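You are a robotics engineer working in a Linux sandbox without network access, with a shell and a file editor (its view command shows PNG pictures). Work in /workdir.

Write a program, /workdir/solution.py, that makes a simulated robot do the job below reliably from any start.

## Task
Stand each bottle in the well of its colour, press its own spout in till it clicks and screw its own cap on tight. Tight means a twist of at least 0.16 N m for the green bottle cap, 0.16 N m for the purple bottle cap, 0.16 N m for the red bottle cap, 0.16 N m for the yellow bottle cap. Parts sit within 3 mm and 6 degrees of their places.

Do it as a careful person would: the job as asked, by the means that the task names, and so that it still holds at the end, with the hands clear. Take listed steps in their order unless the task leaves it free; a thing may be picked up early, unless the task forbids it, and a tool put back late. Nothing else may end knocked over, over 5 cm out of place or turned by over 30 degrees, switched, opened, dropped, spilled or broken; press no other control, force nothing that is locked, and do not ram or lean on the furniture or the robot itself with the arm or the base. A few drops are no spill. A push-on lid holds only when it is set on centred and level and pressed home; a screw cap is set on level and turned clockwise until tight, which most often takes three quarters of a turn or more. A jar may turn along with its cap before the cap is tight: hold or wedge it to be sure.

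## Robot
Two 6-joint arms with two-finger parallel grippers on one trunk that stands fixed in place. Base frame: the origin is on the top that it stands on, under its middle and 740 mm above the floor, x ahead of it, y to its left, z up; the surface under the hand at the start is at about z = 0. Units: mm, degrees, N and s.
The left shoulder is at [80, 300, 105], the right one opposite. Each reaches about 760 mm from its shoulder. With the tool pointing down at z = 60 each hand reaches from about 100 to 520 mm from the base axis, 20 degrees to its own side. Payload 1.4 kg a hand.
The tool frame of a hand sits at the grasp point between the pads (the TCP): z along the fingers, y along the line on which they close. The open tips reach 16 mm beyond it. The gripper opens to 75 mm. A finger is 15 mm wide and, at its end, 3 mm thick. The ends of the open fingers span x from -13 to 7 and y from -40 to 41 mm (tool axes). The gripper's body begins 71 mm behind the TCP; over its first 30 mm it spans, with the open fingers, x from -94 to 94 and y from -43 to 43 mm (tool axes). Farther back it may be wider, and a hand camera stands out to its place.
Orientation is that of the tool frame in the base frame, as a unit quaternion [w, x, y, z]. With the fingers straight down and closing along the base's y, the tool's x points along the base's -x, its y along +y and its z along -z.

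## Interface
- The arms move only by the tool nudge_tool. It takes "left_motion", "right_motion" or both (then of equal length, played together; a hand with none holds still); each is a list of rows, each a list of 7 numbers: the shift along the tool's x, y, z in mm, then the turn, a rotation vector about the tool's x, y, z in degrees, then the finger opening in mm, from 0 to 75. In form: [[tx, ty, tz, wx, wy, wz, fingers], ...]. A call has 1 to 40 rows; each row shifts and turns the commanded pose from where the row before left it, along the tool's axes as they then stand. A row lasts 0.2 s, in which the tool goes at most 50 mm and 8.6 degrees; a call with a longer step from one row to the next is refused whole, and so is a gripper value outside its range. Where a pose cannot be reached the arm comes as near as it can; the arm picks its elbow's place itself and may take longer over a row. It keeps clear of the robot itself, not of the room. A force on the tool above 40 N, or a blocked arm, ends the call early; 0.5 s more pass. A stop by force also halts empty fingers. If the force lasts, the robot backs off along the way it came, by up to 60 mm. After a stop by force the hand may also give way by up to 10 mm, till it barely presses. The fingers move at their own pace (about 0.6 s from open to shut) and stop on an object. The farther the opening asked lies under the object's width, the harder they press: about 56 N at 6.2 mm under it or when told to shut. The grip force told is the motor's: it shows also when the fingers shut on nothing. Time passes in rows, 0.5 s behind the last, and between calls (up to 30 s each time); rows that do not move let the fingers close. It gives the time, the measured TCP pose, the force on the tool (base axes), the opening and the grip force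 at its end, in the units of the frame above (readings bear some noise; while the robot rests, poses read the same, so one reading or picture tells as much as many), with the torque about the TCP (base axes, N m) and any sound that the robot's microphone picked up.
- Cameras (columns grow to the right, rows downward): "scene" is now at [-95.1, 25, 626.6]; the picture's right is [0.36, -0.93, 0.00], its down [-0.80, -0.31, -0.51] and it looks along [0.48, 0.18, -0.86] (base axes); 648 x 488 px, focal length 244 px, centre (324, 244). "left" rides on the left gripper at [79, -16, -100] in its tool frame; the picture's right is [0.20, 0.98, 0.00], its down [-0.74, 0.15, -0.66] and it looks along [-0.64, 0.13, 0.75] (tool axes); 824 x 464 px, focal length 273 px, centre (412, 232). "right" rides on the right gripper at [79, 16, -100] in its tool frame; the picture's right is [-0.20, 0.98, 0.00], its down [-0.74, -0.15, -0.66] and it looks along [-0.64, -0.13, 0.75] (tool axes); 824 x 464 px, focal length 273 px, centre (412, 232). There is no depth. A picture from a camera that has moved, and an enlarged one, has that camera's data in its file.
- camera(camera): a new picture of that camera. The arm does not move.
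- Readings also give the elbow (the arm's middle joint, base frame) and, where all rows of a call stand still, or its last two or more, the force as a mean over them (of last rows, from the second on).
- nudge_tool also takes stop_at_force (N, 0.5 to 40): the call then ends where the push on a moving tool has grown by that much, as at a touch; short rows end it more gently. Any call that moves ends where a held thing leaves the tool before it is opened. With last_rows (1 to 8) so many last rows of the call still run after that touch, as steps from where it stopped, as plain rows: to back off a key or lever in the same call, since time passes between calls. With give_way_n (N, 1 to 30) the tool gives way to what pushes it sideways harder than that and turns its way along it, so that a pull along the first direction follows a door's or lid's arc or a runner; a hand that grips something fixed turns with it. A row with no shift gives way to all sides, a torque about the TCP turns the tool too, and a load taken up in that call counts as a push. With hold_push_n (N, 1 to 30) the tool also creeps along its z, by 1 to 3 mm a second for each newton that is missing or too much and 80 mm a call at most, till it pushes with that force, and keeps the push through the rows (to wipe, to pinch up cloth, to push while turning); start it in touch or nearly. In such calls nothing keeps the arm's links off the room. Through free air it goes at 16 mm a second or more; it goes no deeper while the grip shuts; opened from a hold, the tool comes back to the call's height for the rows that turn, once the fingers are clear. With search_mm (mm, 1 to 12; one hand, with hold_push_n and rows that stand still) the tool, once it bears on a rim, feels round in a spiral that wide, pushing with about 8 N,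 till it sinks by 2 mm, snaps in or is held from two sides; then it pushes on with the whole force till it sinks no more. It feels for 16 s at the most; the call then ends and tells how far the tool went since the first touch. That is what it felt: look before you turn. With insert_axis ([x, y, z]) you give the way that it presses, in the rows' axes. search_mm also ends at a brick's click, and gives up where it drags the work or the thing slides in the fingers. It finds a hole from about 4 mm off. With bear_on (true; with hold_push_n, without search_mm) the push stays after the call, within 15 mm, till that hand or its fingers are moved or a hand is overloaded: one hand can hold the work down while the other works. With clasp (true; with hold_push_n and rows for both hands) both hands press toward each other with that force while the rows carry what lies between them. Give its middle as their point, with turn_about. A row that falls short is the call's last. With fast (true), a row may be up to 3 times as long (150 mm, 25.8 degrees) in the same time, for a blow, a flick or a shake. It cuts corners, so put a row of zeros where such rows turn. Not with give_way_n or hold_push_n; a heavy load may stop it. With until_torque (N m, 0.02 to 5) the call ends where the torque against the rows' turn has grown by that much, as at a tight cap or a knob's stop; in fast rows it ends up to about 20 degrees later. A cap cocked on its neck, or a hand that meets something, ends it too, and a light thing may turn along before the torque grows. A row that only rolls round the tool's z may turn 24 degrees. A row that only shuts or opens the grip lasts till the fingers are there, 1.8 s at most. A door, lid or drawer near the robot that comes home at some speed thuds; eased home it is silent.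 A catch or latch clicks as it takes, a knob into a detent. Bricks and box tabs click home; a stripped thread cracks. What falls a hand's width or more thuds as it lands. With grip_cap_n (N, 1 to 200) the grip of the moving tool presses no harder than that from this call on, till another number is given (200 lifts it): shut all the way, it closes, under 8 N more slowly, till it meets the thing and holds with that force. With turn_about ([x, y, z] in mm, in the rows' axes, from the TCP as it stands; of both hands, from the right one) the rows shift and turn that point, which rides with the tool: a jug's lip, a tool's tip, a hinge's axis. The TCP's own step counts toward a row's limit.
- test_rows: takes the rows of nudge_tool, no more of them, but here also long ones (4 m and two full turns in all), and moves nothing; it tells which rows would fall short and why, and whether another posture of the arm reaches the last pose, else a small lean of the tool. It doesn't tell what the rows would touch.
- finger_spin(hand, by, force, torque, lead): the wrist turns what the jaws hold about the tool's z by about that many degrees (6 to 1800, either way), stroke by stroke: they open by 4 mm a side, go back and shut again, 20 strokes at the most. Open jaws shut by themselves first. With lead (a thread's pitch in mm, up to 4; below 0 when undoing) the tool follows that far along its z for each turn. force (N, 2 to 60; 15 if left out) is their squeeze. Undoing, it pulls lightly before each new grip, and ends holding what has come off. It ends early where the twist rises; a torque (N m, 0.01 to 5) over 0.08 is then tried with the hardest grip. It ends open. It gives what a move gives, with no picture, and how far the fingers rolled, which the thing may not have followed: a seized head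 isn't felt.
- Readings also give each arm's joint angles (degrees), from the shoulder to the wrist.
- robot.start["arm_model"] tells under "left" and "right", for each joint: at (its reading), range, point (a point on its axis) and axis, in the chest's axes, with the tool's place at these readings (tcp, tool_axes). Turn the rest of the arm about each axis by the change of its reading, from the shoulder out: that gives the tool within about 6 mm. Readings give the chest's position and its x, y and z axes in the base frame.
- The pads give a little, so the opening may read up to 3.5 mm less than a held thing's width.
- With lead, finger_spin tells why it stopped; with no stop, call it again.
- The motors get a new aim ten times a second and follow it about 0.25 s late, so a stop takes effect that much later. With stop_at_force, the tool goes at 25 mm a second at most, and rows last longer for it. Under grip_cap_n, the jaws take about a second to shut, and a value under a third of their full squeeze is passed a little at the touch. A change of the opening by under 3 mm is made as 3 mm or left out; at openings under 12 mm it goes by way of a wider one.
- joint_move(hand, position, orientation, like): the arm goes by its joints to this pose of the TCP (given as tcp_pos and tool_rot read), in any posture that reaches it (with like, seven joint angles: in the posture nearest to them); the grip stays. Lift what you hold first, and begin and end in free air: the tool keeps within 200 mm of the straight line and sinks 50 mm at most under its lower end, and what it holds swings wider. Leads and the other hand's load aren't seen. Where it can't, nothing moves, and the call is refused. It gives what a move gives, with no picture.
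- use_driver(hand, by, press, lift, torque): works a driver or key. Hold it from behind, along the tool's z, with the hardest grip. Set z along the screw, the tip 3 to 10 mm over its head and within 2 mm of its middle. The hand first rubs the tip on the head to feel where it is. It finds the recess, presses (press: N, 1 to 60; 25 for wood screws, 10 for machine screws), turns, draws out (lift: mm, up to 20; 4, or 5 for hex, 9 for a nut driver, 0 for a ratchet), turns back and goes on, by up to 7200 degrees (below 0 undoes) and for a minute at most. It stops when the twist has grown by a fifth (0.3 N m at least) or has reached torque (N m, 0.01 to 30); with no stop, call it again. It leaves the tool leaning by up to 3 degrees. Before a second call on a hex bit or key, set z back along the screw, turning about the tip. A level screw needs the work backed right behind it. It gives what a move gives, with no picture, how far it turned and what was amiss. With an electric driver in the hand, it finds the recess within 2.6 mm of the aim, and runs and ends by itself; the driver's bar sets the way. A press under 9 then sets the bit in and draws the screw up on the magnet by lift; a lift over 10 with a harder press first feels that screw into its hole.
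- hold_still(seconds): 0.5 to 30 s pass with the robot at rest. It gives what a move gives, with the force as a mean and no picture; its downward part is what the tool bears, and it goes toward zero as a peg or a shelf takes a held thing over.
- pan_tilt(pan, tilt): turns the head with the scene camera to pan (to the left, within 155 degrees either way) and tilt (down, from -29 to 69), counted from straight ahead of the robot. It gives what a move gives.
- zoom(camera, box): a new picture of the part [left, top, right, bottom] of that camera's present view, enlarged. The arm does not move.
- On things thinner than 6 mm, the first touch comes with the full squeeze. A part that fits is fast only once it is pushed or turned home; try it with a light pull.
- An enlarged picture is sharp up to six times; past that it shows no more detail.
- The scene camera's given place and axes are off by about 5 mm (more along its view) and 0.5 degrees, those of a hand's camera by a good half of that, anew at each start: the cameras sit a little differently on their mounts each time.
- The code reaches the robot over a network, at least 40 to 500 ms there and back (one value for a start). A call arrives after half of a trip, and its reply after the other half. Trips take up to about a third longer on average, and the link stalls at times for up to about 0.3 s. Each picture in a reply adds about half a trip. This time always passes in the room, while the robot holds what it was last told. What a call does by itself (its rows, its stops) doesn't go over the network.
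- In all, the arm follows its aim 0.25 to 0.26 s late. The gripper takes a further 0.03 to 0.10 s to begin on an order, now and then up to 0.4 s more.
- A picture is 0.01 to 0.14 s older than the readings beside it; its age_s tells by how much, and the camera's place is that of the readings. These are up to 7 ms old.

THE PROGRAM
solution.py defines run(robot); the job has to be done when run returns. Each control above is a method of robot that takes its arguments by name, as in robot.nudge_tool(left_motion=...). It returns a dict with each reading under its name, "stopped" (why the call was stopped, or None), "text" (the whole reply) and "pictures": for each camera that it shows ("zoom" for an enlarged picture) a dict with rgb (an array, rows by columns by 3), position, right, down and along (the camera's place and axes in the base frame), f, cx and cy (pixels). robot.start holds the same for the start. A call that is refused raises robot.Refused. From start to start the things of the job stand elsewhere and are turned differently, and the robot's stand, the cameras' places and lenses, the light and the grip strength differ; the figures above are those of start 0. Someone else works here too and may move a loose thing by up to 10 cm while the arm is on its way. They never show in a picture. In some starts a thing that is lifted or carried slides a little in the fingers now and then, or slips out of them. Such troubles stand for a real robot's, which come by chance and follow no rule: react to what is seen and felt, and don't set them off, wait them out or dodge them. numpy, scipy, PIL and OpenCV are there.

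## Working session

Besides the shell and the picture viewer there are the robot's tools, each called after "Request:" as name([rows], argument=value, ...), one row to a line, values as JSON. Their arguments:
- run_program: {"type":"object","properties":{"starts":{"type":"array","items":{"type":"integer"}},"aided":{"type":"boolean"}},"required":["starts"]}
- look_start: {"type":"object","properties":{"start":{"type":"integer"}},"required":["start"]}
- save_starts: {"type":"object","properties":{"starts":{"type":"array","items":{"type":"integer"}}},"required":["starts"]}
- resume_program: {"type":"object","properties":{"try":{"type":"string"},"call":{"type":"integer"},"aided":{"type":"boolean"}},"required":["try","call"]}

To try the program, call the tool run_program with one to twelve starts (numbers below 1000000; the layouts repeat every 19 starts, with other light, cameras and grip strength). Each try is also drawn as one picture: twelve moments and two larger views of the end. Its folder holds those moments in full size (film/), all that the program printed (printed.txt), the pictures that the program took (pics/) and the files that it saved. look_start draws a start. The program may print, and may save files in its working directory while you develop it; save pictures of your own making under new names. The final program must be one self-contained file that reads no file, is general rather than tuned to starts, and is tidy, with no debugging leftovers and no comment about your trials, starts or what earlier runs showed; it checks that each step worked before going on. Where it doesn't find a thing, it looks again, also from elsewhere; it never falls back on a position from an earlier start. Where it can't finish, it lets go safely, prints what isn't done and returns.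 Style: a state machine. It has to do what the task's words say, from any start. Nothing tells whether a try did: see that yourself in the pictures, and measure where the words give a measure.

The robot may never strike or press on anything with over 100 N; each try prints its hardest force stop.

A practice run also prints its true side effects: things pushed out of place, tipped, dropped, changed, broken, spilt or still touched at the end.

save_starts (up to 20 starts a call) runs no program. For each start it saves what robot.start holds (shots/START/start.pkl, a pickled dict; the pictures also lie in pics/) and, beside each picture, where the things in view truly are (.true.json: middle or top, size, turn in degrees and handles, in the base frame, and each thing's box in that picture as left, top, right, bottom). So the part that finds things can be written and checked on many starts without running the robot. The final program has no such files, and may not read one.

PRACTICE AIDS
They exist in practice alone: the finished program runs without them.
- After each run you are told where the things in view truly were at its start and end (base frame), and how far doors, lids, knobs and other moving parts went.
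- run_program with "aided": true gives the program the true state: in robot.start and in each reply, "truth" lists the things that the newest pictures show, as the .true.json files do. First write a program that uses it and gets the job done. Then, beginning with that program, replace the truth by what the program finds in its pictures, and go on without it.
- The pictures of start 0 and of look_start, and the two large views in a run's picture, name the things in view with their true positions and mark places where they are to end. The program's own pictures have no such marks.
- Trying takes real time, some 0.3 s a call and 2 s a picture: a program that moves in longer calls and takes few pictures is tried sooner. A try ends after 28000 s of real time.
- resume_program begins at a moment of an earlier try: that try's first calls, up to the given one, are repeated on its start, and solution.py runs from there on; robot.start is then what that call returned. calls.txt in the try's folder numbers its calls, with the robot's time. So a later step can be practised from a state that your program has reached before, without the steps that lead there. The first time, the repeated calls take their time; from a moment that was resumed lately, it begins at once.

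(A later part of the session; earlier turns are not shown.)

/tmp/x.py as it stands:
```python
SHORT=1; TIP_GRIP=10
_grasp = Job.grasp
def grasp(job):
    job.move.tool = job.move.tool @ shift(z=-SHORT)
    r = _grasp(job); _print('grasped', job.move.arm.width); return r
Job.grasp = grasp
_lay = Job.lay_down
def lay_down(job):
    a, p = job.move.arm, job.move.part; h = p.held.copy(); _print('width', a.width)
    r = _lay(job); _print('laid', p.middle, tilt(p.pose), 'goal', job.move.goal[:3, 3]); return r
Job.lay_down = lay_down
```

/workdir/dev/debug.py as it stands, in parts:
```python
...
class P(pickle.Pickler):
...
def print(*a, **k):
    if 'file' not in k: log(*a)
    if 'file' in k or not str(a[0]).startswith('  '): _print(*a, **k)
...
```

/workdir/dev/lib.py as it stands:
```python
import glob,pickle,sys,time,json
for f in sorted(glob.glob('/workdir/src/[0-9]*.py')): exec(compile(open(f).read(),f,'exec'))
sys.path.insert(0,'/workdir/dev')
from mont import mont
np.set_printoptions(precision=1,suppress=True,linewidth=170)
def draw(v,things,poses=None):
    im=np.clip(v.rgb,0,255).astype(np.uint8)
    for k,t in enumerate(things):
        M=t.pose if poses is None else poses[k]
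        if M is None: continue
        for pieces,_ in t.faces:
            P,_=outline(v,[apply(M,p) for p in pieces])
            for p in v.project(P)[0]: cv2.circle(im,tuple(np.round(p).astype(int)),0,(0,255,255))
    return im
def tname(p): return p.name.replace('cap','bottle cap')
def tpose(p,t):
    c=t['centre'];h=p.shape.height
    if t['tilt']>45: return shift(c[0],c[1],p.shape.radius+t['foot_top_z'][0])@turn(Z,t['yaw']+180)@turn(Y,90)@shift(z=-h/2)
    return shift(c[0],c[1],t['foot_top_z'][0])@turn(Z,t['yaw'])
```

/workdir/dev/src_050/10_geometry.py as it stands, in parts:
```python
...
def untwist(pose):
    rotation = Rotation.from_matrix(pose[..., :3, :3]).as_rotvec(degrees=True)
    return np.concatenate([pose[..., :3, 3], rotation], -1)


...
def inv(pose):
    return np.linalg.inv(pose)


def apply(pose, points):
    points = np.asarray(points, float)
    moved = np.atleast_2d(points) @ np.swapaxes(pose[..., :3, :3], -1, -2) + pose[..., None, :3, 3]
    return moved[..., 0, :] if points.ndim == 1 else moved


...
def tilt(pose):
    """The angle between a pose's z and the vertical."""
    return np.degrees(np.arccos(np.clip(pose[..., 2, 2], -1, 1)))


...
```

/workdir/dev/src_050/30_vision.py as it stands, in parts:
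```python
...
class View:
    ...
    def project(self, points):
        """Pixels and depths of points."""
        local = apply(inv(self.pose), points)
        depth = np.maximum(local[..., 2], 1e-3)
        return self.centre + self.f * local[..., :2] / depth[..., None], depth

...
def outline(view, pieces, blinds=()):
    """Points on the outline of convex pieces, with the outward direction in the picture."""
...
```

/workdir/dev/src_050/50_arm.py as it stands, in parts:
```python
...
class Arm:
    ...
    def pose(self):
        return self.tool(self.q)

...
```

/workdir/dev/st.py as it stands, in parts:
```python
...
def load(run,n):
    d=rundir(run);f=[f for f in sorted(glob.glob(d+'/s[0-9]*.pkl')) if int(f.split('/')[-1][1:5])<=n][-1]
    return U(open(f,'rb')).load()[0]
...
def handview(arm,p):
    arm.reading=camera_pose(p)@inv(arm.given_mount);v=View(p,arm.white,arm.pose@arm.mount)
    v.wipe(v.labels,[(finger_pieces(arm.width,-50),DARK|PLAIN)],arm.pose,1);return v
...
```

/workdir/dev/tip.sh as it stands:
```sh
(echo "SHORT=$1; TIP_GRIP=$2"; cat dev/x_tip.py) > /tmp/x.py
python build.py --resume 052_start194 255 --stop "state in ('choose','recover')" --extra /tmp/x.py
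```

```bash
cd /workdir && cat src/40_world.py && cat build.py && cat dev/x_tip.py && cat dev/show.sh
```

```text
# ---------------------------------------------------------------- what is where

def flipped(part, pose):
    """The same outline with the two ends changed over."""
    return pose @ shift(z=part.shape.height) @ turn(X, 180)


class World:
    def __init__(self):
        self.rack, self.board, self.leaflet = Thing('rack'), Thing('board'), Thing('leaflet')
        self.parts = {(kind, colour): Thing(kind, colour)
                      for kind in ('bottle', 'cap', 'spout') for colour in COLOURS}
        self.wells = {}

    def things(self):
        return [thing for thing in (self.rack, self.board, self.leaflet, *self.parts.values())
                if thing.pose is not None]

    def missing(self):
        return [thing for thing in (self.rack, self.leaflet, *self.parts.values()) if thing.pose is None]

    def loose(self):
        return [part for part in self.things() if part.colour and not part.placed]

    def obstacles(self):
        """The things to keep off with their poses, the missing ones where they were last."""
        return {thing: thing.pose for thing in self.things()} | {thing: thing.last_pose for thing in self.missing()}

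    def of_kind(self, kind):
        return [self.parts[kind, colour] for colour in COLOURS]

    def due(self):
        """The parts whose turn it is: the bottles, then their spouts, then their caps."""
        colours = list(COLOURS)
        for kind in ('bottle', 'spout', 'cap'):
            parts = [self.parts[kind, colour] for colour in colours]
            if any(part.pending and (part.pose is not None or part.searches < 3) for part in parts):
                return [part for part in parts if part.pending]
            colours = [part.colour for part in parts if part.done]
        return []

    def seat(self, part):
        """The pose in which a part comes to rest at its place, before it is pressed or screwed."""
        bottle = self.parts['bottle', part.colour]
        base = bottle.pose if bottle.placed and part is not bottle else self.rack.pose @ self.wells[part.colour]
        return base @ shift(z=RESTS_AT[part.kind])

    def place(self, part, spin):
        """Notes that a part has gone to its place."""
        part.pose, part.placed = self.seat(part) @ spin, True
        if part.kind == 'bottle':
            sunk = RACK_TOP - WELL_FLOOR + 1
            self.wells[part.colour] = self.wells[part.colour] @ spin
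            part.faces = [([prism(18, 18, 2.4, sunk, 69.5)], part.bits)]
            part.blinds = [*part.blinds, prism(18.3, 18.3, 2.4, 0, sunk + 0.5)]
        if part.kind == 'spout':
            part.faces = [(part.shape.pieces[1:], part.bits)]

    def in_the_way(self, part):
        """The loose parts that lie in this one's place."""
        seat = apply(self.seat(part), part.shape.middle)
        return [other for other in self.loose() if other is not part and norm((other.middle - seat)[:2]) < 35]

    def floor(self, point):
        """The height of what a thing at this point would rest on."""
        x, y, _ = np.abs(apply(inv(self.rack.pose), point))
        if x < 145 and y < 34:
            return WELL_FLOOR if y < 19 and np.abs(x - np.array(WELL_X)).min() < 19 else RACK_TOP
        if self.board.pose is not None and (np.abs(apply(inv(self.board.pose), point))[:2] < (100, 25)).all():
            return self.board.shape.height
        return 0.0

    def find_fixtures(self, view):
        """Finds the rack with the colours of its wells, the leaflet and the spout board."""
        labels = view.labels.copy()
        for thing, bits, least in ((self.rack, WOOD | PAINT, 0.8), (self.leaflet, WOOD | PAINT, 0.7),
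                                   (self.board, WOOD, 0.7)):
            patches = blobs(view, labels, bits, 1000) if thing.pose is None else ()
            found = [pose for pixels in patches
                     for pose in likely_poses(view, labels, thing, np.eye(4), pixels, 4000, least)]
            if found:
                thing.pose = max(found, key=lambda pose: probe_shares(view, labels, thing, pose)[0])
                if thing is not self.leaflet:
                    thing.pose = Fit(view, [(thing, thing.pose, LEVEL)], reaches=(8, 5, 3, 2, 1)).poses[0]
                if thing is self.rack:
                    self.read_tags(view)
            if thing.pose is not None:
                view.wipe(labels, thing.faces, thing.pose, 3)

    def read_tags(self, view):
        points = apply(self.rack.pose @ shift(WELL_X), grid(np.arange(-20, 21, 4), [26, 30], [RACK_TOP]))
        seen = sample(view.labels, view.project(points)[0], cv2.INTER_NEAREST)
        order = max(permutations(COLOURS), key=lambda order: sum(
            (row == COLOURS[colour]).sum() for row, colour in zip(seen, order)))
        self.wells = {colour: shift(x, 0, WELL_FLOOR) for colour, x in zip(order, WELL_X)}
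        self.rack.faces[1:] = [([TAG + [x, 0, 0]], COLOURS[colour]) for colour, x in zip(order, WELL_X)]

    def search(self, view, labels, part, pixels):
        """The best way in which the part could lie or stand to make this patch, with a mark.

        The coarser the picture, the more the usual way to rest and the last known one are favoured.
        """
        coarse = np.clip(view.project(view.cast(pixels[:1], 15)[0])[1] / view.f - 0.5, 0, 0.5)
        guesses = [] if part.pose is None else [(part.pose, 0.3 * coarse + 0.02)]
        for height in (0.0, WELL_FLOOR, self.board.shape.height, RACK_TOP):
            if any(self.floor(point) == height for point in view.cast(RNG.choice(pixels, 12), height + 16)):
                for rest, bonus in zip(part.shape.rests, (0.3 * coarse * (height == 0), 0, -0.08, -0.08)):
                    poses = likely_poses(view, labels, part, shift(z=height) @ rest, pixels, 1500, 0.3)
                    guesses += [(pose, bonus) for pose in poses if self.floor(apply(pose, part.shape.middle)) == height]
        best = 0.0, None
        for pose, bonus in guesses:
            fit = Fit(view, [(part, pose, ON_TABLE)], reaches=(3, 2, 1, 1))
            met, bare = probe_shares(view, labels, part, fit.poses[0])
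            explained = covered(view, part, fit.poses[0], pixels)
            mark = fit.agreement[0] + (met + explained) / 2 - bare + bonus
            if met > 0.4 and bare < 0.25 and explained > 0.55 and fit.agreement[0] > 0.25 and mark > best[0]:
                best = mark, fit.poses[0]
        return best

    def unhidden(self, view, part):
        """The picture's labels, taken out where nearer parts of other colours may hide this one."""
        labels = view.labels.copy()
        for other in self.things():
            if other.colour not in (None, part.colour) and view.distance(other) < view.distance(part):
                view.wipe(labels, [([*other.shape.pieces, *other.shape.blinds], 255)], other.pose, 1.5)
        return labels

    def find_on_bottle(self, view, part):
        """Sees whether a spout or cap that was given up sits on its bottle after all."""
        self.place(part, np.eye(4))
        fit = Fit(view, [(part, part.pose, ON_BOTTLE)], reaches=(3, 2, 1))
        if fit.agreement[0] < 0.45 or probe_shares(view, view.labels, part, fit.poses[0])[0] < 0.55:
            part.forget()

    def could_be_at(self, part, point):
        on_table = (np.abs(apply(inv(self.rack.pose), point)[:2]) < TABLE).all()
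        return on_table and (part.pose is None or norm(point - part.middle) < 160)

    def seek(self, view, labels, part):
        """The best mark and pose for a part among the patches that nothing else explains."""
        unexplained = labels.copy()
        if self.leaflet.pose is not None:
            view.wipe(unexplained, self.leaflet.faces, self.leaflet.pose, 3)
        found = [self.search(view, labels, part, pixels)
                 for pixels in blobs(view, unexplained, part.bits, part.shape.radius * part.shape.height / 4)
                 if self.could_be_at(part, view.cast(pixels, part.shape.height / 2).mean(0))]
        mark, pose = max(found, key=lambda hit: hit[0], default=(0, None))
        return (mark, pose) if mark > 0.9 and self.could_be_at(part, apply(pose, part.shape.middle)) else (0, None)

    def share_out(self, view, labels, rivals):
        """Gives the patches of one colour to these parts, the best match first. Returns those that get none."""
        while rivals:
            hits = {part: self.seek(view, labels, part) for part in rivals}
            winner = max(rivals, key=lambda part: hits[part][0])
            if hits[winner][1] is None:
                break
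            self.record(view, winner, hits[winner][1])
            view.wipe(labels, winner.faces, winner.pose, 2)
            rivals = [part for part in rivals if part is not winner]
            for part in rivals:
                if part.pose is not None and norm((part.middle - winner.middle)[:2]) < 20:
                    part.forget()
        return rivals

    def update(self, view, doubted=None, within=np.inf):
        """Finds the loose parts again: first where they were, else round about.

        Parts beyond the given distance are left alone. A doubted part is searched for afresh if all of it is
        in the picture, and given up if its place is bare. A missing part casts doubt on the others of its colour.
        """
        labels = view.labels.copy()
        view.wipe(labels, self.rack.faces, self.rack.pose, 2)
        short = {thing.colour for thing in self.missing()}
        doubts = [doubted] + [part for part in self.loose()
                              if part.colour in short and view.distance(part) < min(within, 0.8 * part.seen_from)]
        lost = []
        for part in self.parts.values():
            if part.pose is None and part.tries and part.kind != 'bottle' and self.parts['bottle', part.colour].placed:
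                self.find_on_bottle(view, part)
            if part.pose is None or part in doubts and view.frames(part):
                lost.append(part)
            elif part.placed or view.distance(part) > within or self.confirm(view, part):
                view.wipe(labels, part.faces, part.pose, 2)
            else:
                lost.append(part)
        for colour in COLOURS:
            for part in self.share_out(view, labels, [part for part in lost if part.colour == colour]):
                if part in doubts and part.pose is not None and not self.confirm(view, part):
                    part.forget()

    def sight(self, view, doubt, within=0.0, rack_spread=FIXED):
        """Fits the camera together with all that is in plain sight, and keeps the poses within a distance."""
        guesses = []
        for thing in self.things():
            if thing is self.rack:
                guesses.append((thing, thing.pose, rack_spread))
            elif thing.placed and thing.kind == 'bottle':
                guesses.append((thing, self.seat(thing), SEATED))
            elif thing.held is None and not thing.placed and thing is not self.leaflet:
                if probe_shares(view, view.labels, thing, thing.pose)[0] > 0.2:
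                    guesses.append((thing, thing.pose, ON_TABLE if view.frames(thing) else CUT_OFF))
        fit = Fit(view, guesses, doubt, (3, 2, 1))
        guesses = [guess for guess, agreement in zip(guesses, fit.agreement)
                   if agreement > (0.2 if guess[0].placed or guess[0] is self.rack else 0.45)]
        fit = Fit(view, guesses, doubt, (3, 2, 1, 0.6), fit.step)
        for (thing, _, _), pose in zip(guesses, fit.poses):
            if view.distance(thing) < within:
                for part in self.parts.values():
                    if thing.placed and part.placed and part.colour == thing.colour and part is not thing:
                        part.pose = pose @ inv(thing.pose) @ part.pose
                thing.pose = pose
        return fit

    def confirm(self, view, part):
        """Whether the picture shows the part where it was, or hides that place."""
        there = probe_shares(view, view.labels, part, part.pose)[1] < 0.25
        if not there or view.distance(part) < 1.5 * part.seen_from:
            fit = Fit(view, [(part, part.pose, ON_TABLE)], reaches=(5, 3, 2, 1))
            if fit.agreement[0] > 0.6 and probe_shares(view, view.labels, part, fit.poses[0])[0] > 0.85:
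                self.record(view, part, fit.poses[0])
                return True
        return there or probe_shares(view, self.unhidden(view, part), part, part.pose)[1] < 0.25

    def record(self, view, part, pose):
        """Notes a part's pose; which end of a cap is open rests on all the pictures of it."""
        if part.kind == 'cap':
            agrees = 0
            if part.pose is not None and norm(part.middle - apply(pose, part.shape.middle)) < 20:
                agrees = np.round(part.pose[:3, 2] @ pose[:3, 2])
            evidence = rib_contrast(view, part, pose) + agrees * min(part.evidence, 0.6)
            pose, part.evidence = (pose if evidence >= 0 else flipped(part, pose)), abs(evidence)
        part.pose = pose
        part.seen_from = view.distance(part)
"""build.py final | build.py [--stop EXPR] [--resume RUN CALL] [--first STATE] [--extra FILE] [--quiet]"""
import sys,glob,base64,zlib,json,argparse
ap=argparse.ArgumentParser();ap.add_argument('mode',nargs='?');ap.add_argument('--stop',default='False');ap.add_argument('--resume',nargs=2);ap.add_argument('--first');ap.add_argument('--extra');ap.add_argument('--quiet',action='store_true');a=ap.parse_args()
s=''.join(open(f).read() for f in sorted(glob.glob('/workdir/src/[0-9]*.py')))
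if a.mode=='final': s=''.join(l for l in s.splitlines(True) if not l.lstrip().startswith("print('  "))
else:
    R=C=None
    if a.resume:
        d=glob.glob(f'/workdir/runs/{a.resume[0]}*')[0];f=sorted(glob.glob(f'{d}/s{int(a.resume[1]):04d}_*.pkl'));print(f);f=([g for g in f if a.first and a.first in g] or f)[0];R=base64.b64encode(zlib.compress(open(f,'rb').read())).decode()
        st=d.split('start')[-1]
        d0=[x for x in sorted(glob.glob(f'/workdir/runs/*_start{st}')) if glob.glob(x+'/pics/000_scene.json')][0]
        C={k:((488,648,3) if k=='scene' else (464,824,3),json.load(open(f'{d0}/pics/000_{k}.json'))['f']) for k in('scene','left','right')}
    s+=open('/workdir/dev/debug.py').read()+f'\nDEBUG={not a.quiet}\nRESUME={R!r}\nCAMS={C!r}\nFIRST={a.first!r}\nSTOP=lambda job,state:({a.stop})\n'
    if a.extra: s+=open(a.extra).read()
open('/workdir/solution.py','w').write(s);compile(s,'s','exec')
_grasp = Job.grasp
def grasp(job):
    job.move.tool = job.move.tool @ shift(z=-SHORT)
    r = _grasp(job); _print('grasped', job.move.arm.width); return r
Job.grasp = grasp
_lay = Job.lay_down
def lay_down(job):
    a, p = job.move.arm, job.move.part; h = p.held.copy(); _print('width', a.width)
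    r = _lay(job); _print('laid', p.middle, tilt(p.pose), 'goal', job.move.goal[:3, 3]); return r
Job.lay_down = lay_down
#!/bin/bash
# show.sh RUNPREFIX : condensed logs
for d in /workdir/runs/$1*; do echo "#### $d"; grep -v -E "\] fit |== (carry|choose|fit|grasp)|twist|step |SOUND heard snap|\]   (in|home|inspect|press) |^\[11\] found|held thing|until|torque" $d/log.txt | cut -c1-${2:-170}; done
```

```bash
cd /workdir && sh dev/show.sh 052_start191 150 | head -30; ls runs/052_start191/*.pkl | head -8; cat dev/t_seq.py
```

```text
#### /workdir/runs/052_start191
[0] == fold t=0 cpu=1
[2] == survey t=9 cpu=1
[12] == calibrate t=0 cpu=10
[27] == calibrate t=0 cpu=13
[34] changed yellow spout [315.8  62.   47.5] [317.8  68.3  18.1] dot -0.5 ev 0.00
[43] == approach purple bottle left  cost 2.1 w36 o50.0 pitch 70 t=0 cpu=22
[86] == approach red bottle left  cost 2.1 w36 o50.0 pitch 70 t=0 cpu=28
[134] == approach green bottle left  cost 2.6 w36 o50.0 pitch 50 t=0 cpu=39
[172] == approach yellow bottle left stage cost 4.7 w36 o50.0 pitch 60 t=0 cpu=48
[189] == lay_down t=356 cpu=50
[204] == approach yellow bottle left stage cost 4.3 w36 o50.0 pitch 60 t=0 cpu=58
[224] == lay_down t=413 cpu=60
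[238] == approach yellow bottle left stage cost 4.3 w36 o50.0 pitch 70 t=0 cpu=68
[259] == lay_down t=468 cpu=70
[273] == approach purple cap left stage cost 9.1 w44 o58.0 pitch 85 t=0 cpu=82
[293] == lay_down t=534 cpu=85
[307] == approach green spout left stage cost 9.8 w20.4 o34.4 pitch 60 t=0 cpu=90
[328] == lay_down t=591 cpu=92
[341] choose: no way to take the yellow bottle
[341] == recover t=0 cpu=95
[342] found yellow bottle [414.2 329.5  44. ] tilt 0 ev 0.00
[342] choose: no way to take the yellow bottle
[342] == recover t=0 cpu=98
[343] found yellow bottle [414.2 329.5  44. ] tilt 0 ev 0.00
[343] choose: no way to take the yellow bottle
[343] == recover t=0 cpu=101
[344] found yellow bottle [414.2 329.5  44. ] tilt 0 ev 0.00
[344] choose: no way to take the yellow bottle
[344] == recover t=0 cpu=103
runs/052_start191/s0000_fold.pkl
runs/052_start191/s0002_survey.pkl
runs/052_start191/s0011_choose.pkl
runs/052_start191/s0012_calibrate.pkl
runs/052_start191/s0025_choose.pkl
runs/052_start191/s0027_calibrate.pkl
runs/052_start191/s0040_choose.pkl
runs/052_start191/s0043_approach.pkl
exec(open('dev/t_plan.py').read().split("if __name__")[0])
for s in map(int,sys.argv[1:]):
    t0=time.time();w,arms=world(s);pl=Planner(w,arms);out=[]
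    for a in arms: a.calibrated=True;a.parking=pl.parking(a)
    for _ in range(30):
        parts=w.due()
        if not parts: break
        m=pl.choose(parts)
        if not m: out.append('STUCK '+','.join(p.name for p in parts));break
        p,a=m.part,m.arm;p.tries+=1
        nominal=m.tool@inv(m.hold.tools[0]);sk=np.degrees(np.arccos(np.clip(nominal[:3,2]@p.pose[:3,2],-1,1)))
        far=np.vstack([a.joints(raised(m.tool,np.array([90,75,60]),b)) for b in(.5,1,1.5)])
        ok=(pl.space(a).gaps(far,OPEN)>10)&(far[:,2]>STRETCHED);sees=ok&a.sees(far,p.middle)
        tag=f'{p.colour[0]}{p.kind[0]}{a.side[0].upper()}{m.cost:.0f}'+('s' if m.goal is not None else '')+('k' if sk>1 else '')+('' if sees.any() else '?' if ok.any() else '!')
        if not sees.any(): tag+=str(len(lookouts(pl.space(a),[p.middle],35,12000,20)))
        if a.sign*a.joints(m.tool)[0]<-INWARD: tag+='IN'
        if m.goal is not None: p.pose=m.goal
        else:
            w.place(p,np.eye(4));p.done=True
            if p.kind!='bottle':
                f=(pl.pressing if p.kind=='spout' else pl.screwing)(p)
                if not f: tag+='NOFINISH'
                p.pose=p.pose@shift(z=ENDS_AT[p.kind]-RESTS_AT[p.kind])
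        out.append(tag)
    print(s,f'{time.time()-t0:.0f}s',' '.join(out),flush=True)
```

```bash
cd /workdir && python build.py --resume 052_start191 40 --first choose && sed -n 1,60p dev/debug.py
```

```text
['/workdir/runs/052_start191/s0040_choose.pkl']

# ================= DEV ONLY
import pickle, base64, zlib, time, traceback
np.set_printoptions(precision=1, suppress=True, linewidth=170)
Thing.examined = False
LOG = open('log.txt', 'w'); G = dict(n=0, truth={}, job=None, pic=0)
def log(*a):
    print(f'[{G["n"]}]', *a, file=LOG); LOG.flush()
class Rob:
    def __init__(s, r): s.r = r; s.start = r.start; s.Refused = r.Refused
    def __getattr__(s, k):
        f = getattr(s.r, k)
        def g(**kw):
            G['n'] += 1
            r = f(**kw); G['last'] = r
            for t in r.get('truth') or (): G['truth'][t['name']] = t
            if k in ('nudge_tool', 'joint_move'):
                h = 'left' if 'left_motion' in kw or kw.get('hand') == 'left' else 'right'
                G.setdefault('trace', []).append((G['n'], h, {a: b for a, b in kw.items()}, {a: b for a, b in r.items() if a not in ('pictures', 'truth')}))
                if r['stopped'] or any('out of reach' in key for key in r): log('STOP', r['stopped'], [(key, r[key]) for key in r if 'out of reach' in key])
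                for key in r:
                    if 'sound' in key or 'hear' in key: log('SOUND', key, r[key])
            return r
        return g
def overlay(v, items, tag):
    im = np.clip(v.rgb, 0, 255).astype(np.uint8)
    for t, M in items:
        for pieces, _ in t.faces:
            P, _ = outline(v, [apply(M, p) for p in pieces])
            for p in v.project(P)[0]: cv2.circle(im, tuple(np.round(p).astype(int)), 0, (0, 255, 255))
    cv2.imwrite(f'd{G["n"]:04d}_{tag}.jpg', im[..., ::-1], [1, 92])
_fit = Fit.__init__
def _f(s, view, guesses, camera_covariance=np.diag(FIXED**2), reaches=(5, 3, 2, 1, 1), first=np.zeros(6)):
    _fit(s, view, guesses, camera_covariance, reaches, first)
    if (reaches[-1] == 0.6 or reaches[0] == 6) and DEBUG:
        log('fit', s.step, np.sqrt(np.diag(s.covariance))[:3], ' '.join(f'{t.name}:{a:.2f}' + (str((M - M0)[:3, 3]) if t.held is not None else '') for (t, M0, _), M, a in zip(guesses, s.poses, s.agreement)))
        p, view.pose = view.pose, s.camera
        overlay(view, [(g[0], M) for g, M in zip(guesses, s.poses)], 'fit'); view.pose = p
Fit.__init__ = _f
_rec = World.record
def _r(s, view, part, pose):
    old = part.pose; _rec(s, view, part, pose)
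    if old is None: log('found', part.name, part.middle, f'tilt {tilt(part.pose):.0f} ev {part.evidence:.2f}')
    elif old[:3, 2] @ part.pose[:3, 2] < 0.9 or norm(apply(old, part.shape.middle) - part.middle) > 12: log('changed', part.name, apply(old, part.shape.middle), part.middle, f'dot {old[:3, 2] @ part.pose[:3, 2]:.1f} ev {part.evidence:.2f}')
World.record = _r
class P(pickle.Pickler):
    def persistent_id(s, o): return 'R' if isinstance(o, Rob) else ('C', o.__name__) if isinstance(o, type) and globals().get(o.__name__) is o and o.__module__ == Job.__module__ else None
class U(pickle.Unpickler):
    def persistent_load(s, i): return G['rob'] if i == 'R' else globals()[i[1]]
_step = Job.step
def _s(job, state):
    for a in job.arms: a.reply = {k: v for k, v in a.reply.items() if k not in ('pictures', 'truth', 'arm_model')}
    with open(f's{G["n"]:04d}_{state.__name__}.pkl', 'wb') as f: P(f).dump((job, state.__name__, G['n']))
    m = job.move; t0 = time.process_time()
    log('==', state.__name__, *([m.part.name, m.arm.side, 'stage' if m.goal is not None else '', f'cost {m.cost:.1f} w{m.hold.width} o{m.opening} pitch {tilt(m.tool) - 90:.0f}'] if m and state.__name__ in ('approach', 'grasp') else []), f't={G.get("last", {}).get("time", 0):.0f} cpu={t0:.0f}')
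    if STOP(job, state.__name__): return None
    def wrapped():
        try: return state()
        except Exception as e:
            if not isinstance(e, Trouble): log(traceback.format_exc()); G['crashes'] = G.get('crashes', 0) + 1
```

Request:
resume_program(try="052_start191", call=40)

```text
start 191: the program ran to its end; ended at 1921 s after 913 calls; force stops 0; side effects: none; picture: runs/056_start191/film.png
truly, at the start (base frame, mm): green bottle middle [642.0, 331.0, 44.0], turned -105.0 degrees; purple bottle middle [497.0, 57.0, 44.0], turned 44.0 degrees; red bottle middle [495.0, 347.0, 44.0], turned 28.0 degrees; yellow bottle middle [366.0, 192.0, 44.0], turned 108.0 degrees; green spout middle [280.0, 144.0, 11.0], turned -3.0 degrees; green bottle cap middle [250.0, 200.0, 16.0], turned -116.0 degrees; purple spout middle [258.0, -192.0, 11.0], turned -5.0 degrees; purple bottle cap middle [371.0, 23.0, 16.0], turned -153.0 degrees; red spout middle [436.0, 7.0, 11.0], turned -89.0 degrees; red bottle cap middle [359.0, -212.0, 16.0], turned -107.0 degrees; yellow spout middle [335.0, 66.0, 24.0], turned 168.0 degrees; yellow bottle cap middle [410.0, -74.0, 16.0], turned -106.0 degrees; bottle leaflet middle [670.0, -80.0, 133.0], turned -136.0 degrees; spout board middle [140.0, -13.0, 8.0], turned -135.0 degrees
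truly, at the end (base frame, mm): green bottle middle [492.0, 226.0, 52.0], turned -138.0 degrees; purple bottle middle [441.0, 175.0, 52.0], turned 42.0 degrees; red bottle middle [390.0, 125.0, 52.0], turned -47.0 degrees; yellow bottle middle [339.0, 74.0, 52.0], turned 132.0 degrees; green bottle cap middle [492.0, 226.0, 101.0], turned 164.0 degrees; purple bottle cap middle [441.0, 175.0, 101.0], turned 165.0 degrees; red bottle cap middle [390.0, 125.0, 101.0], turned -125.0 degrees; yellow bottle cap middle [339.0, 74.0, 101.0], turned -122.0 degrees
All bottles are in their wells, spouts in and caps tight.
calls 953 done gb pb rb yb gc pc rc yc gs ps rs ys
```

```bash
cd /workdir && sh dev/show.sh 056 150 | head -40
```

```text
#### /workdir/runs/056_start191
[43] == examine t=0 cpu=4
[45] changed yellow spout [317.8  68.3  18.1] [331.4  64.7  24. ] dot -0.5 ev 0.00
[47] == approach yellow spout left stage cost 16.6 w10 o17.0 pitch 90 t=0 cpu=19
[64] == lay_down t=187 cpu=21
[77] == approach purple bottle left  cost 2.1 w36 o50.0 pitch 70 t=0 cpu=27
[117] == approach red bottle left  cost 2.1 w36 o50.0 pitch 70 t=0 cpu=34
[157] == approach yellow bottle left  cost 2.5 w36 o50.0 pitch 60 t=0 cpu=39
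[190]   wiggled [-0.1  0.5 19.7] [-1.3, -0.2, -1.2]
[198] == approach green bottle left  cost 2.6 w36 o50.0 pitch 50 t=0 cpu=45
[247] == approach yellow spout right  cost 4.6 w20.4 o34.4 pitch 40 t=0 cpu=49
[250] changed yellow spout [297.4 290.2  16. ] [296.2 287.1  11.8] dot 0.4 ev 0.00
[253] == approach yellow spout left  cost 4.4 w20.4 o34.4 pitch 82 t=0 cpu=51
[256] changed yellow spout [300.1 292.2  11.8] [296.8 289.1  16. ] dot 0.4 ev 0.00
[288] == press t=0 cpu=53
[305] == approach purple spout left  cost 5.9 w20.4 o34.4 pitch 80 t=0 cpu=56
[347] == press t=0 cpu=57
[368] == approach green spout left  cost 8.2 w20.4 o34.4 pitch 60 t=0 cpu=61
[406] == press t=0 cpu=62
[427] == approach red spout right stage cost 8.9 w20.4 o34.4 pitch 80 t=0 cpu=67
[449] == lay_down t=799 cpu=69
[461] == approach red spout right  cost 4.5 w20.4 o34.4 pitch 60 t=0 cpu=72
[493] == press t=0 cpu=73
[515] == approach green cap left  cost 2.4 w32 o46.0 pitch 60 t=0 cpu=77
[553]   wiggled [-2.8  0.4 19.3] [-0.9, 0.2, -3.6]
[560] == screw t=0 cpu=79
[619] == approach red cap right  cost 2.7 w32 o46.0 pitch 70 t=0 cpu=82
[664] == screw t=0 cpu=83
[720] == approach yellow cap right  cost 3.2 w32 o46.0 pitch 90 t=0 cpu=87
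[761]   wiggled [-2.5 -2.3  1.5] [0.2, -0.7, -0.2]
[766] == screw t=0 cpu=88
[822] == approach purple cap left  cost 11.8 w32 o39.0 pitch 80 t=0 cpu=92
[827] == approach purple cap right stage cost 10.9 w44 o58.0 pitch 70 t=0 cpu=106
[846] == lay_down t=1680 cpu=110
[860] == approach purple cap right  cost 2.6 w32 o46.0 pitch 60 t=0 cpu=111
[899] == screw t=0 cpu=112
[953] == report t=1921 cpu=113
[953] All bottles are in their wells, spouts in and caps tight.
```

```bash
cd /workdir && sh dev/tip.sh 3 200
```

```text
['/workdir/runs/052_start194/s0255_grasp.pkl']
```

Request:
resume_program(try="052_start194", call=255)

```text
start 194: the program ran to its end; ended at 506 s after 18 calls; force stops 0; side effects: paste yellow is still touched; picture: runs/057_start194/film.png
truly, at the start (base frame, mm): green bottle middle [294.0, 461.0, 44.0], turned 31.0 degrees; purple bottle middle [659.0, 442.0, 44.0], turned -116.0 degrees; red bottle middle [363.0, 351.0, 44.0], turned 180.0 degrees; green spout middle [297.0, 141.0, 11.0], turned -116.0 degrees; green bottle cap middle [560.0, 96.0, 16.0], turned 51.0 degrees; purple spout middle [324.0, -50.0, 11.0], turned -56.0 degrees; purple bottle cap middle [264.0, 241.0, 16.0], turned 139.0 degrees; red spout middle [492.0, 9.0, 11.0], turned -106.0 degrees; red bottle cap middle [359.0, 249.0, 16.0], turned 14.0 degrees; yellow spout middle [509.0, 365.0, 11.0], turned -144.0 degrees; yellow bottle cap middle [237.0, -170.0, 16.0], turned -142.0 degrees; spout board middle [175.0, 23.0, 8.0], turned -135.0 degrees; bottle leaflet middle [675.0, -52.0, 133.0], turned -141.0 degrees
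truly, at the end (base frame, mm): green bottle middle [527.0, 261.0, 52.0], turned -45.0 degrees; purple bottle middle [477.0, 211.0, 52.0], turned -136.0 degrees; red bottle middle [425.0, 160.0, 52.0], turned 135.0 degrees; yellow bottle middle [802.0, 465.0, 57.0], turned 66.0 degrees; green spout middle [297.0, 141.0, 11.0], turned -116.0 degrees; green bottle cap middle [560.0, 96.0, 16.0], turned 51.0 degrees; purple spout middle [324.0, -50.0, 11.0], turned -56.0 degrees; purple bottle cap middle [264.0, 241.0, 16.0], turned 139.0 degrees; red spout middle [492.0, 9.0, 11.0], turned -106.0 degrees; red bottle cap middle [359.0, 249.0, 16.0], turned 14.0 degrees; yellow spout middle [509.0, 365.0, 11.0], turned -144.0 degrees; yellow bottle cap middle [237.0, -170.0, 16.0], turned -142.0 degrees
grasped 20.7
carry: the yellow bottle cannot be laid down as it is held
calls 273 done gb pb rb
```

```bash
cd /workdir && cat runs/057_start194/log.txt | cut -c1-200; ls runs/057_start194/; cat dev/st.py
```

```text
[255] == grasp yellow bottle left stage cost 11.2 w21.5 o35.5 pitch 3 t=0 cpu=0
[273] fit [ 0. -0.  0.  0.  0.  0.] [0. 0. 0.] yellow bottle:0.18[-0.3  1.1 -3.2]
[273] fit [-0.  0. -0. -0. -0. -0.] [0. 0. 0.] yellow bottle:0.23[ 2.4  0.9 -5.4]
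[273] fit [-0. -0. -0.  0. -0.  0.] [0. 0. 0.] yellow bottle:0.32[ 4.6  0.4 -8.5]
[273] fit [ 0. -0.  0.  0. -0.  0.] [0. 0. 0.] yellow bottle:0.31[-0.3  0.8 -8. ]
[273] fit [ 0. -0.  0.  0.  0. -0.] [0. 0. 0.] yellow bottle:0.28[-4.2  0.9 -6.9]
[273] fit [-0. -0.  0.  0. -0. -0.] [0. 0. 0.] yellow bottle:0.26[  2.8   1.3 -10.3]
[273] fit [-0. -0.  0.  0. -0.  0.] [0. 0. 0.] yellow bottle:0.22[ 0.9  2.6 -0.8]
[273] fit [ 0. -0.  0.  0.  0.  0.] [0. 0. 0.] yellow bottle:0.25[ 2.   3.2 -2.2]
[273] fit [-0.  0. -0.  0. -0. -0.] [0. 0. 0.] yellow bottle:0.18[0.2 2.  0.8]
[273] fit [-0. -0. -0.  0. -0.  0.] [0. 0. 0.] yellow bottle:0.33[-2.9  5.5 15. ]
[273] fit [ 0. -0. -0.  0.  0.  0.] [0. 0. 0.] yellow bottle:0.14[-2.8 -0.1  5. ]
[273] fit [ 0. -0. -0.  0.  0.  0.] [0. 0. 0.] yellow bottle:0.21[-8.6  4.3  4.7]
[273] fit [-0. -0. -0.  0. -0.  0.] [0. 0. 0.] yellow bottle:0.16[ 5.9 -1.6 -3.8]
[273] fit [-0. -0. -0.  0. -0.  0.] [0. 0. 0.] yellow bottle:0.20[ 4.4 -1.  -6.9]
[273] fit [ 0. -0.  0.  0.  0.  0.] [0. 0. 0.] yellow bottle:0.25[-12.3   6.7   4. ]
[273] fit [-0. -0. -0.  0. -0.  0.] [0. 0. 0.] yellow bottle:0.32[ 4.6  0.4 -8.5]
[273] fit [ 0. -0.  0.  0. -0.  0.] [0. 0. 0.] yellow bottle:0.31[-0.3  0.8 -8. ]
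[273] fit [-0.  0. -0. -0. -0. -0.] [0. 0. 0.] yellow bottle:0.23[ 2.4  0.9 -5.4]
[273] fit [-0. -0. -0.  0. -0.  0.] [0. 0. 0.] yellow bottle:0.07[ 3.3 -0.1 -3.1]
[273] fit [-0. -0. -0.  0. -0.  0.] [0. 0. 0.] yellow bottle:0.10[ 2.2 -0.1 -1.2]
[273] fit [-0. -0. -0.  0. -0.  0.] [0. 0. 0.] yellow bottle:0.09[ 3.7 -0.3 -4.7]
[273] fit [-0. -0. -0.  0. -0.  0.] [0. 0. 0.] yellow bottle:0.02[-0.1 -0.4 -3.1]
[273] fit [-0. -0. -0.  0. -0.  0.] [0. 0. 0.] yellow bottle:0.07[-0.2 -0.3 -3. ]
[273] fit [ 0.  0. -0. -0.  0. -0.] [0. 0. 0.] yellow bottle:0.01[-1.3 -0.1  0.1]
[273] fit [ 0. -0.  0.  0.  0. -0.] [0. 0. 0.] yellow bottle:0.04[-2.1  0.1 -1.1]
[273] fit [ 0. -0.  0.  0.  0.  0.] [0. 0. 0.] yellow bottle:0.02[-0.1  0.  -0.1]
[273] fit [ 0. -0.  0.  0.  0.  0.] [0. 0. 0.] yellow bottle:0.06[-2.5  0.1 -1.3]
[273] fit [ 0. -0.  0.  0.  0.  0.] [0. 0. 0.] yellow bottle:0.04[-1.3  0.1 -0.9]
[273] fit [-0.  0. -0. -0. -0. -0.] [0. 0. 0.] yellow bottle:0.03[ 1.1 -0.1  0.7]
[273] fit [-0.  0. -0. -0. -0. -0.] [0. 0. 0.] yellow bottle:0.04[ 2.1 -0.1  1.3]
[273] fit [ 0.  0. -0. -0. -0. -0.] [0. 0. 0.] yellow bottle:0.08[-0.2 -0.3  2.9]
[273] fit [ 0.  0.  0. -0.  0. -0.] [0. 0. 0.] yellow bottle:0.08[-5.  -0.1 -0.2]
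[273] fit [ 0.  0. -0. -0.  0. -0.] [0. 0. 0.] yellow bottle:0.03[-2.  -0.2  2.1]
[273] fit [-0.  0.  0. -0. -0. -0.] [0. 0. 0.] yellow bottle:0.42[10.5 -5.  -7. ]
[273] fit [-0.  0. -0. -0. -0. -0.] [0. 0. 0.] yellow bottle:0.22[ 1.5  1.5 -4.8]
[273] fit [-0.  0. -0. -0. -0. -0.] [0. 0. 0.] yellow bottle:0.49[11.8 -4.7  1.8]
[273] fit [ 0.  0.  0. -0.  0. -0.] [0. 0. 0.] yellow bottle:0.02[-1.  -0.1 -0.3]
[273] fit [-0. -0. -0. -0. -0.  0.] [0. 0. 0.] yellow bottle:0.04[ 5.2 -0.1  6.2]
[273] fit [-0. -0. -0.  0. -0.  0.] [0. 0. 0.] yellow bottle:0.03[3.6 0.2 0.7]
[273] == carry t=0 cpu=1
[273] carry: the yellow bottle cannot be laid down as it is held
[273] == recover t=0 cpu=2
calls.txt
d0273_fit.jpg
film
film.png
log.txt
pics
printed.txt
s0255_grasp.pkl
s0273_carry.pkl
s0273_recover.pkl
solution.py
trace.pkl
exec(open('dev/lib.py').read())
from PIL import Image
class Rob:
    start=None
class U(pickle.Unpickler):
    def persistent_load(s,i): return Rob() if i=='R' else globals()[i[1]]
def rundir(run): return glob.glob(f'runs/{run}*')[0]
def load(run,n):
    d=rundir(run);f=[f for f in sorted(glob.glob(d+'/s[0-9]*.pkl')) if int(f.split('/')[-1][1:5])<=n][-1]
    return U(open(f,'rb')).load()[0]
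def picture(run,n):
    d=rundir(run);C=[int(l.split()[0]) for l in open(d+'/calls.txt') if l.split()[-1] in('camera','zoom')]
    F=sorted((f for f in glob.glob(d+'/pics/*.json') if 'true' not in f and '/000_' not in f),key=lambda f:int(f.split('/')[-1].split('_')[0]))
    f=F[C.index(n)];p=json.load(open(f));p['rgb']=np.array(Image.open(f[:-4]+'png').convert('RGB'));return p
def trace(run): return pickle.load(open(rundir(run)+'/trace.pkl','rb'))
def handview(arm,p):
    arm.reading=camera_pose(p)@inv(arm.given_mount);v=View(p,arm.white,arm.pose@arm.mount)
    v.wipe(v.labels,[(finger_pieces(arm.width,-50),DARK|PLAIN)],arm.pose,1);return v
def who(sp,q,op):
    arm=sp.arm;fr=arm.frames(q[None]);hand=hand_spheres(arm.sign,op)
    if sp.load is not None:
        p=skin(sp.load.shape);hand=np.vstack([hand,np.column_stack([apply(sp.load.held,p[:,:3]),p[:,3]])])
    sph=(*LINK_SPHERES,hand);C=np.concatenate([apply(f,g[:,:3]) for f,g in zip(fr,sph)],1);R=np.vstack(sph)[:,3]
    S=sp.solids
    for s in S:
        sp.solids=[s];d=sp.distances(C,R)[0]
        if d.min()<12: print('    solid',s[0][:3,3],np.array(s[1]),'gap',d.min().round(1),'sphere',np.vstack(sph)[d.argmin()])
    sp.solids=S;print('   q',q,'clear',np.ravel(sp.clearances(q[None],op)),'gaps',sp.gaps(q[None],op))
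```

```bash
cd /workdir && cat > /tmp/a.py <<'E'
exec(open('dev/st.py').read())
j=load('057',273);m=j.move;p=m.part;a=m.arm
print('held',p.held[:3,3],'nominal',m.hold.held[:3,3],'tilt',tilt(p.pose),'rel',untwist(inv(m.hold.held)@p.held))
print('pose',p.pose[:3,3],p.middle,'tool',a.pose[:3,3],tilt(a.pose),m.hold.roll)
print(p.pose[:3,:3])
E
python /tmp/a.py; ls runs/057_start194/film runs/057_start194/pics
```

```text
held [91.   0.4  8.8] nominal [85.9 -0.  16.7] tilt 27.91441298538651 rel [-6.9 -4.5 -4.7 -6.8  9.4  1.6]
pose [794.  434.9  19.3] [797.4 455.2  58.2] tool [780.7 469.3 103. ] 95.50202520222918 -25
[[ 1.   0.2  0.1]
 [-0.3  0.9  0.5]
 [ 0.  -0.5  0.9]]
runs/057_start194/film:
00_481s.png
01_481s.png
02_481s.png
03_481s.png
04_481s.png
05_481s.png
06_506s.png
07_506s.png
08_506s.png
09_506s.png
10_506s.png
11_506s.png

runs/057_start194/pics:
293_zoom.json
293_zoom.png
311_zoom.json
311_zoom.png
```

View /workdir/runs/057_start194/film.png

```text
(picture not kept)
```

```bash
cd /workdir && cat > /tmp/a.py <<'E'
exec(open('dev/st.py').read())
j=load('057',273);m=j.move;p=m.part;a=m.arm
import json
f='runs/057_start194/pics/311_zoom.json';P=json.load(open(f));P['rgb']=np.array(Image.open(f[:-4]+'png').convert('RGB'))
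v=handview(a,P);v.pose=a.mount
out=[]
for M in (p.held,m.hold.held):
    im=P['rgb'].copy()
    for pieces,_ in p.faces:
        Q,_=outline(v,[apply(M,q) for q in pieces])
        for x in v.project(Q)[0]: cv2.circle(im,tuple(np.round(x).astype(int)),1,(0,255,255))
    out.append(im)
Image.fromarray(np.hstack(out)).save('v/m.png');print(out[0].shape)
print('nominal middle',apply(a.pose@m.hold.held,p.shape.middle))
E
python /tmp/a.py
```

```text
(464, 824, 3)
nominal middle [796.4 456.8  63.6]
```

View /workdir/v/m.png

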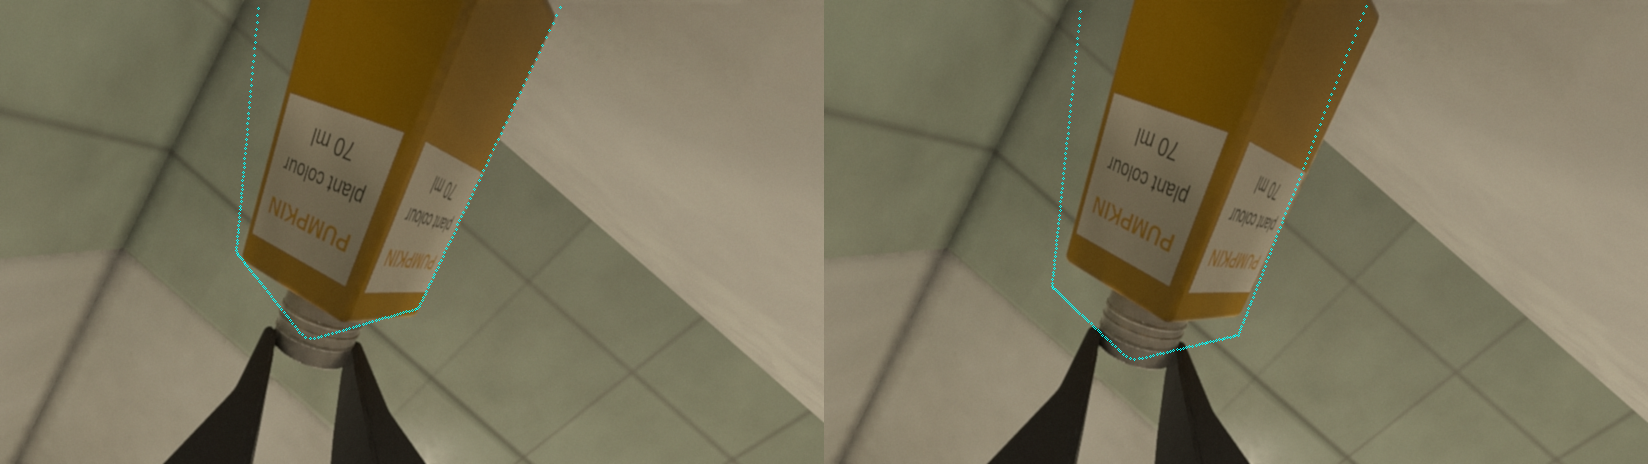

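```bash
cd /workdir && grep -h -o -E "^\[[0-9]+\] [a-z_]+: .*" runs/0[345]*/log.txt | sed -E 's/^\[[0-9]+\] //; s/(green|purple|red|yellow) //g; s/[0-9.]+ mm/N mm/' | sort | uniq -c | sort -rn | head -30; grep -l -E "cannot be laid|slid too far" runs/*/log.txt; ls -d runs/*_start{4,23,42,61,80,99,118,156,175,194} 2>/dev/null; for d in runs/*_start{23,42,61,80,99,118,156,175,194}; do [ -f $d/log.txt ] && echo $d $(grep -h "grasp yellow bottle" $d/log.txt | cut -c1-90 | head -3); done
```

```text
     42 carry: held thing left
     38 choose: no way to take the bottle
     12 screw: the fingers missed the cap
     10 grasp: the fingers closed to N mm on the bottle
      8 carry: the left arm has no free way
      7 choose: no way to take the spout
      6 grasp: the fingers closed to N mm on the spout
      4 fit: the bottle does not go in
      2 fit: the right hand is not where it should be
      2 carry: the left arm was stopped: stopped in row 5 (left hand): the held thing left the tool; the commanded pose is now the measuone
      2 calibrate: the right camera does not make out the rack
      1 recover: the left arm has no free way
      1 press: the spout did not click
      1 lay_down: the left hand is not where it should be
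      1 lay_down: the left arm was stopped: stopped in row 2 (left hand): the force on the tool passed its limit at 54 N (the readings are from after the stop); the commanded pose is now the measuone
      1 lay_down: the left arm was stopped: stopped in row 2 (left hand): the force on the tool passed its limit at 51 N (the readings are from after the stop); the commanded pose is now the measuone
      1 lay_down: the left arm was stopped: stopped in row 2 (left hand): the force on the tool passed its limit at 46 N (the readings are from after the stop); the commanded pose is now the measuone
      1 grasp: the right arm was stopped: out of reach
      1 grasp: the right arm was stopped: None
      1 fit: the spout is not at its place
      1 fit: the left hand is not where it should be
      1 choose: the left arm has no free way
      1 carry: the right arm was stopped: stopped in row 6 (right hand): the held thing left the tool; the commanded pose is now the measuone
      1 carry: the right arm was stopped: stopped in row 4 (right hand): the held thing left the tool; the commanded pose is now the measuone
      1 carry: the right arm was stopped: stopped in row 10 (right hand): the held thing left the tool; the commanded pose is now the measuone
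      1 carry: the left arm was stopped: stopped in row 4 (left hand): the held thing left the tool; the commanded pose is now the measuone
      1 carry: the bottle cannot be laid down as it is held
      1 approach: the right arm was stopped: out of reach
      1 approach: the left arm has no free way
      1 approach: the bottle keeps moving
runs/057_start194/log.txt
runs/030_start42
runs/031_start42
runs/031_start61
runs/031_start80
runs/031_start99
runs/032_start61
runs/033_start61
runs/034_start42
runs/034_start61
runs/034_start80
runs/034_start99
runs/035_start61
runs/036_start42
runs/036_start61
runs/036_start80
runs/036_start99
runs/037_start118
runs/046_start156
runs/050_start175
runs/052_start194
runs/053_start194
runs/054_start194
runs/055_start194
runs/057_start194
runs/030_start42
runs/031_start42 [209] == grasp yellow bottle left stage cost 15.8 w23 o39.0 pitch 9 t=0 cpu=45
runs/034_start42 [201] == grasp yellow bottle left stage cost 14.9 w21.5 o35.5 pitch 5 t=0 cpu=45 [242] == grasp yellow bottle right cost 2.3 w36 o50.0 pitch 60 t=0 cpu=51
runs/036_start42 [170] == grasp yellow bottle left stage cost 10.2 w21.5 o35.5 pitch 3 t=0 cpu=28 [211] == grasp yellow bottle right cost 2.2 w36 o50.0 pitch 60 t=0 cpu=32
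runs/031_start61
runs/032_start61 [215] == grasp yellow bottle left stage cost 21.0 w23 o37.0 pitch 6 t=0 cpu=9 [241] == grasp yellow bottle left stage cost 17.6 w23 o37.0 pitch 11 t=0 cpu=17 [275] == grasp yellow bottle right cost 2.4 w36 o50.0 pitch 60 t=0 cpu=21
runs/033_start61
runs/034_start61 [211] == grasp yellow bottle left stage cost 19.4 w21.5 o35.5 pitch 5 t=0 cpu=36
runs/035_start61
runs/036_start61 [174] == grasp yellow bottle left stage cost 11.3 w21.5 o35.5 pitch 3 t=0 cpu=30 [213] == grasp yellow bottle right cost 2.3 w36 o50.0 pitch 60 t=0 cpu=34
runs/031_start80
runs/034_start80 [197] == grasp yellow bottle left stage cost 15.3 w21.5 o35.5 pitch 5 t=0 cpu=44
runs/036_start80 [171] == grasp yellow bottle left stage cost 20.8 w21.5 o35.5 pitch 3 t=0 cpu=27 [212] == grasp yellow bottle right cost 2.1 w36 o50.0 pitch 60 t=0 cpu=37
runs/031_start99
runs/034_start99 [205] == grasp yellow bottle left stage cost 19.4 w21.5 o35.5 pitch 5 t=0 cpu=32
runs/036_start99 [214] == grasp yellow bottle left stage cost 12.0 w21.5 o35.5 pitch 3 t=0 cpu=38 [248] == grasp yellow bottle right cost 2.1 w36 o50.0 pitch 60 t=0 cpu=42
runs/037_start118 [220] == grasp yellow bottle left stage cost 11.4 w21.5 o35.5 pitch 3 t=0 cpu=42 [262] == grasp yellow bottle right cost 2.2 w36 o50.0 pitch 60 t=0 cpu=46
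runs/046_start156 [211] == grasp yellow bottle left stage cost 12.0 w21.5 o35.5 pitch 3 t=0 cpu=43 [250] == grasp yellow bottle right cost 2.5 w36 o50.0 pitch 60 t=0 cpu=46 [273] == grasp yellow bottle left cost 12.3 w36 o50.0 pitch 60 t=0 cpu=48
runs/052_start194 [255] == grasp yellow bottle left stage cost 11.2 w21.5 o35.5 pitch 3 t=0 cpu=36
runs/053_start194 [255] == grasp yellow bottle left stage cost 11.2 w21.5 o35.5 pitch 3 t=0 cpu=0
runs/054_start194 [255] == grasp yellow bottle left stage cost 11.2 w21.5 o35.5 pitch 3 t=0 cpu=0
runs/055_start194 [255] == grasp yellow bottle left stage cost 11.2 w21.5 o35.5 pitch 3 t=0 cpu=0
runs/057_start194 [255] == grasp yellow bottle left stage cost 11.2 w21.5 o35.5 pitch 3 t=0 cpu=0
```

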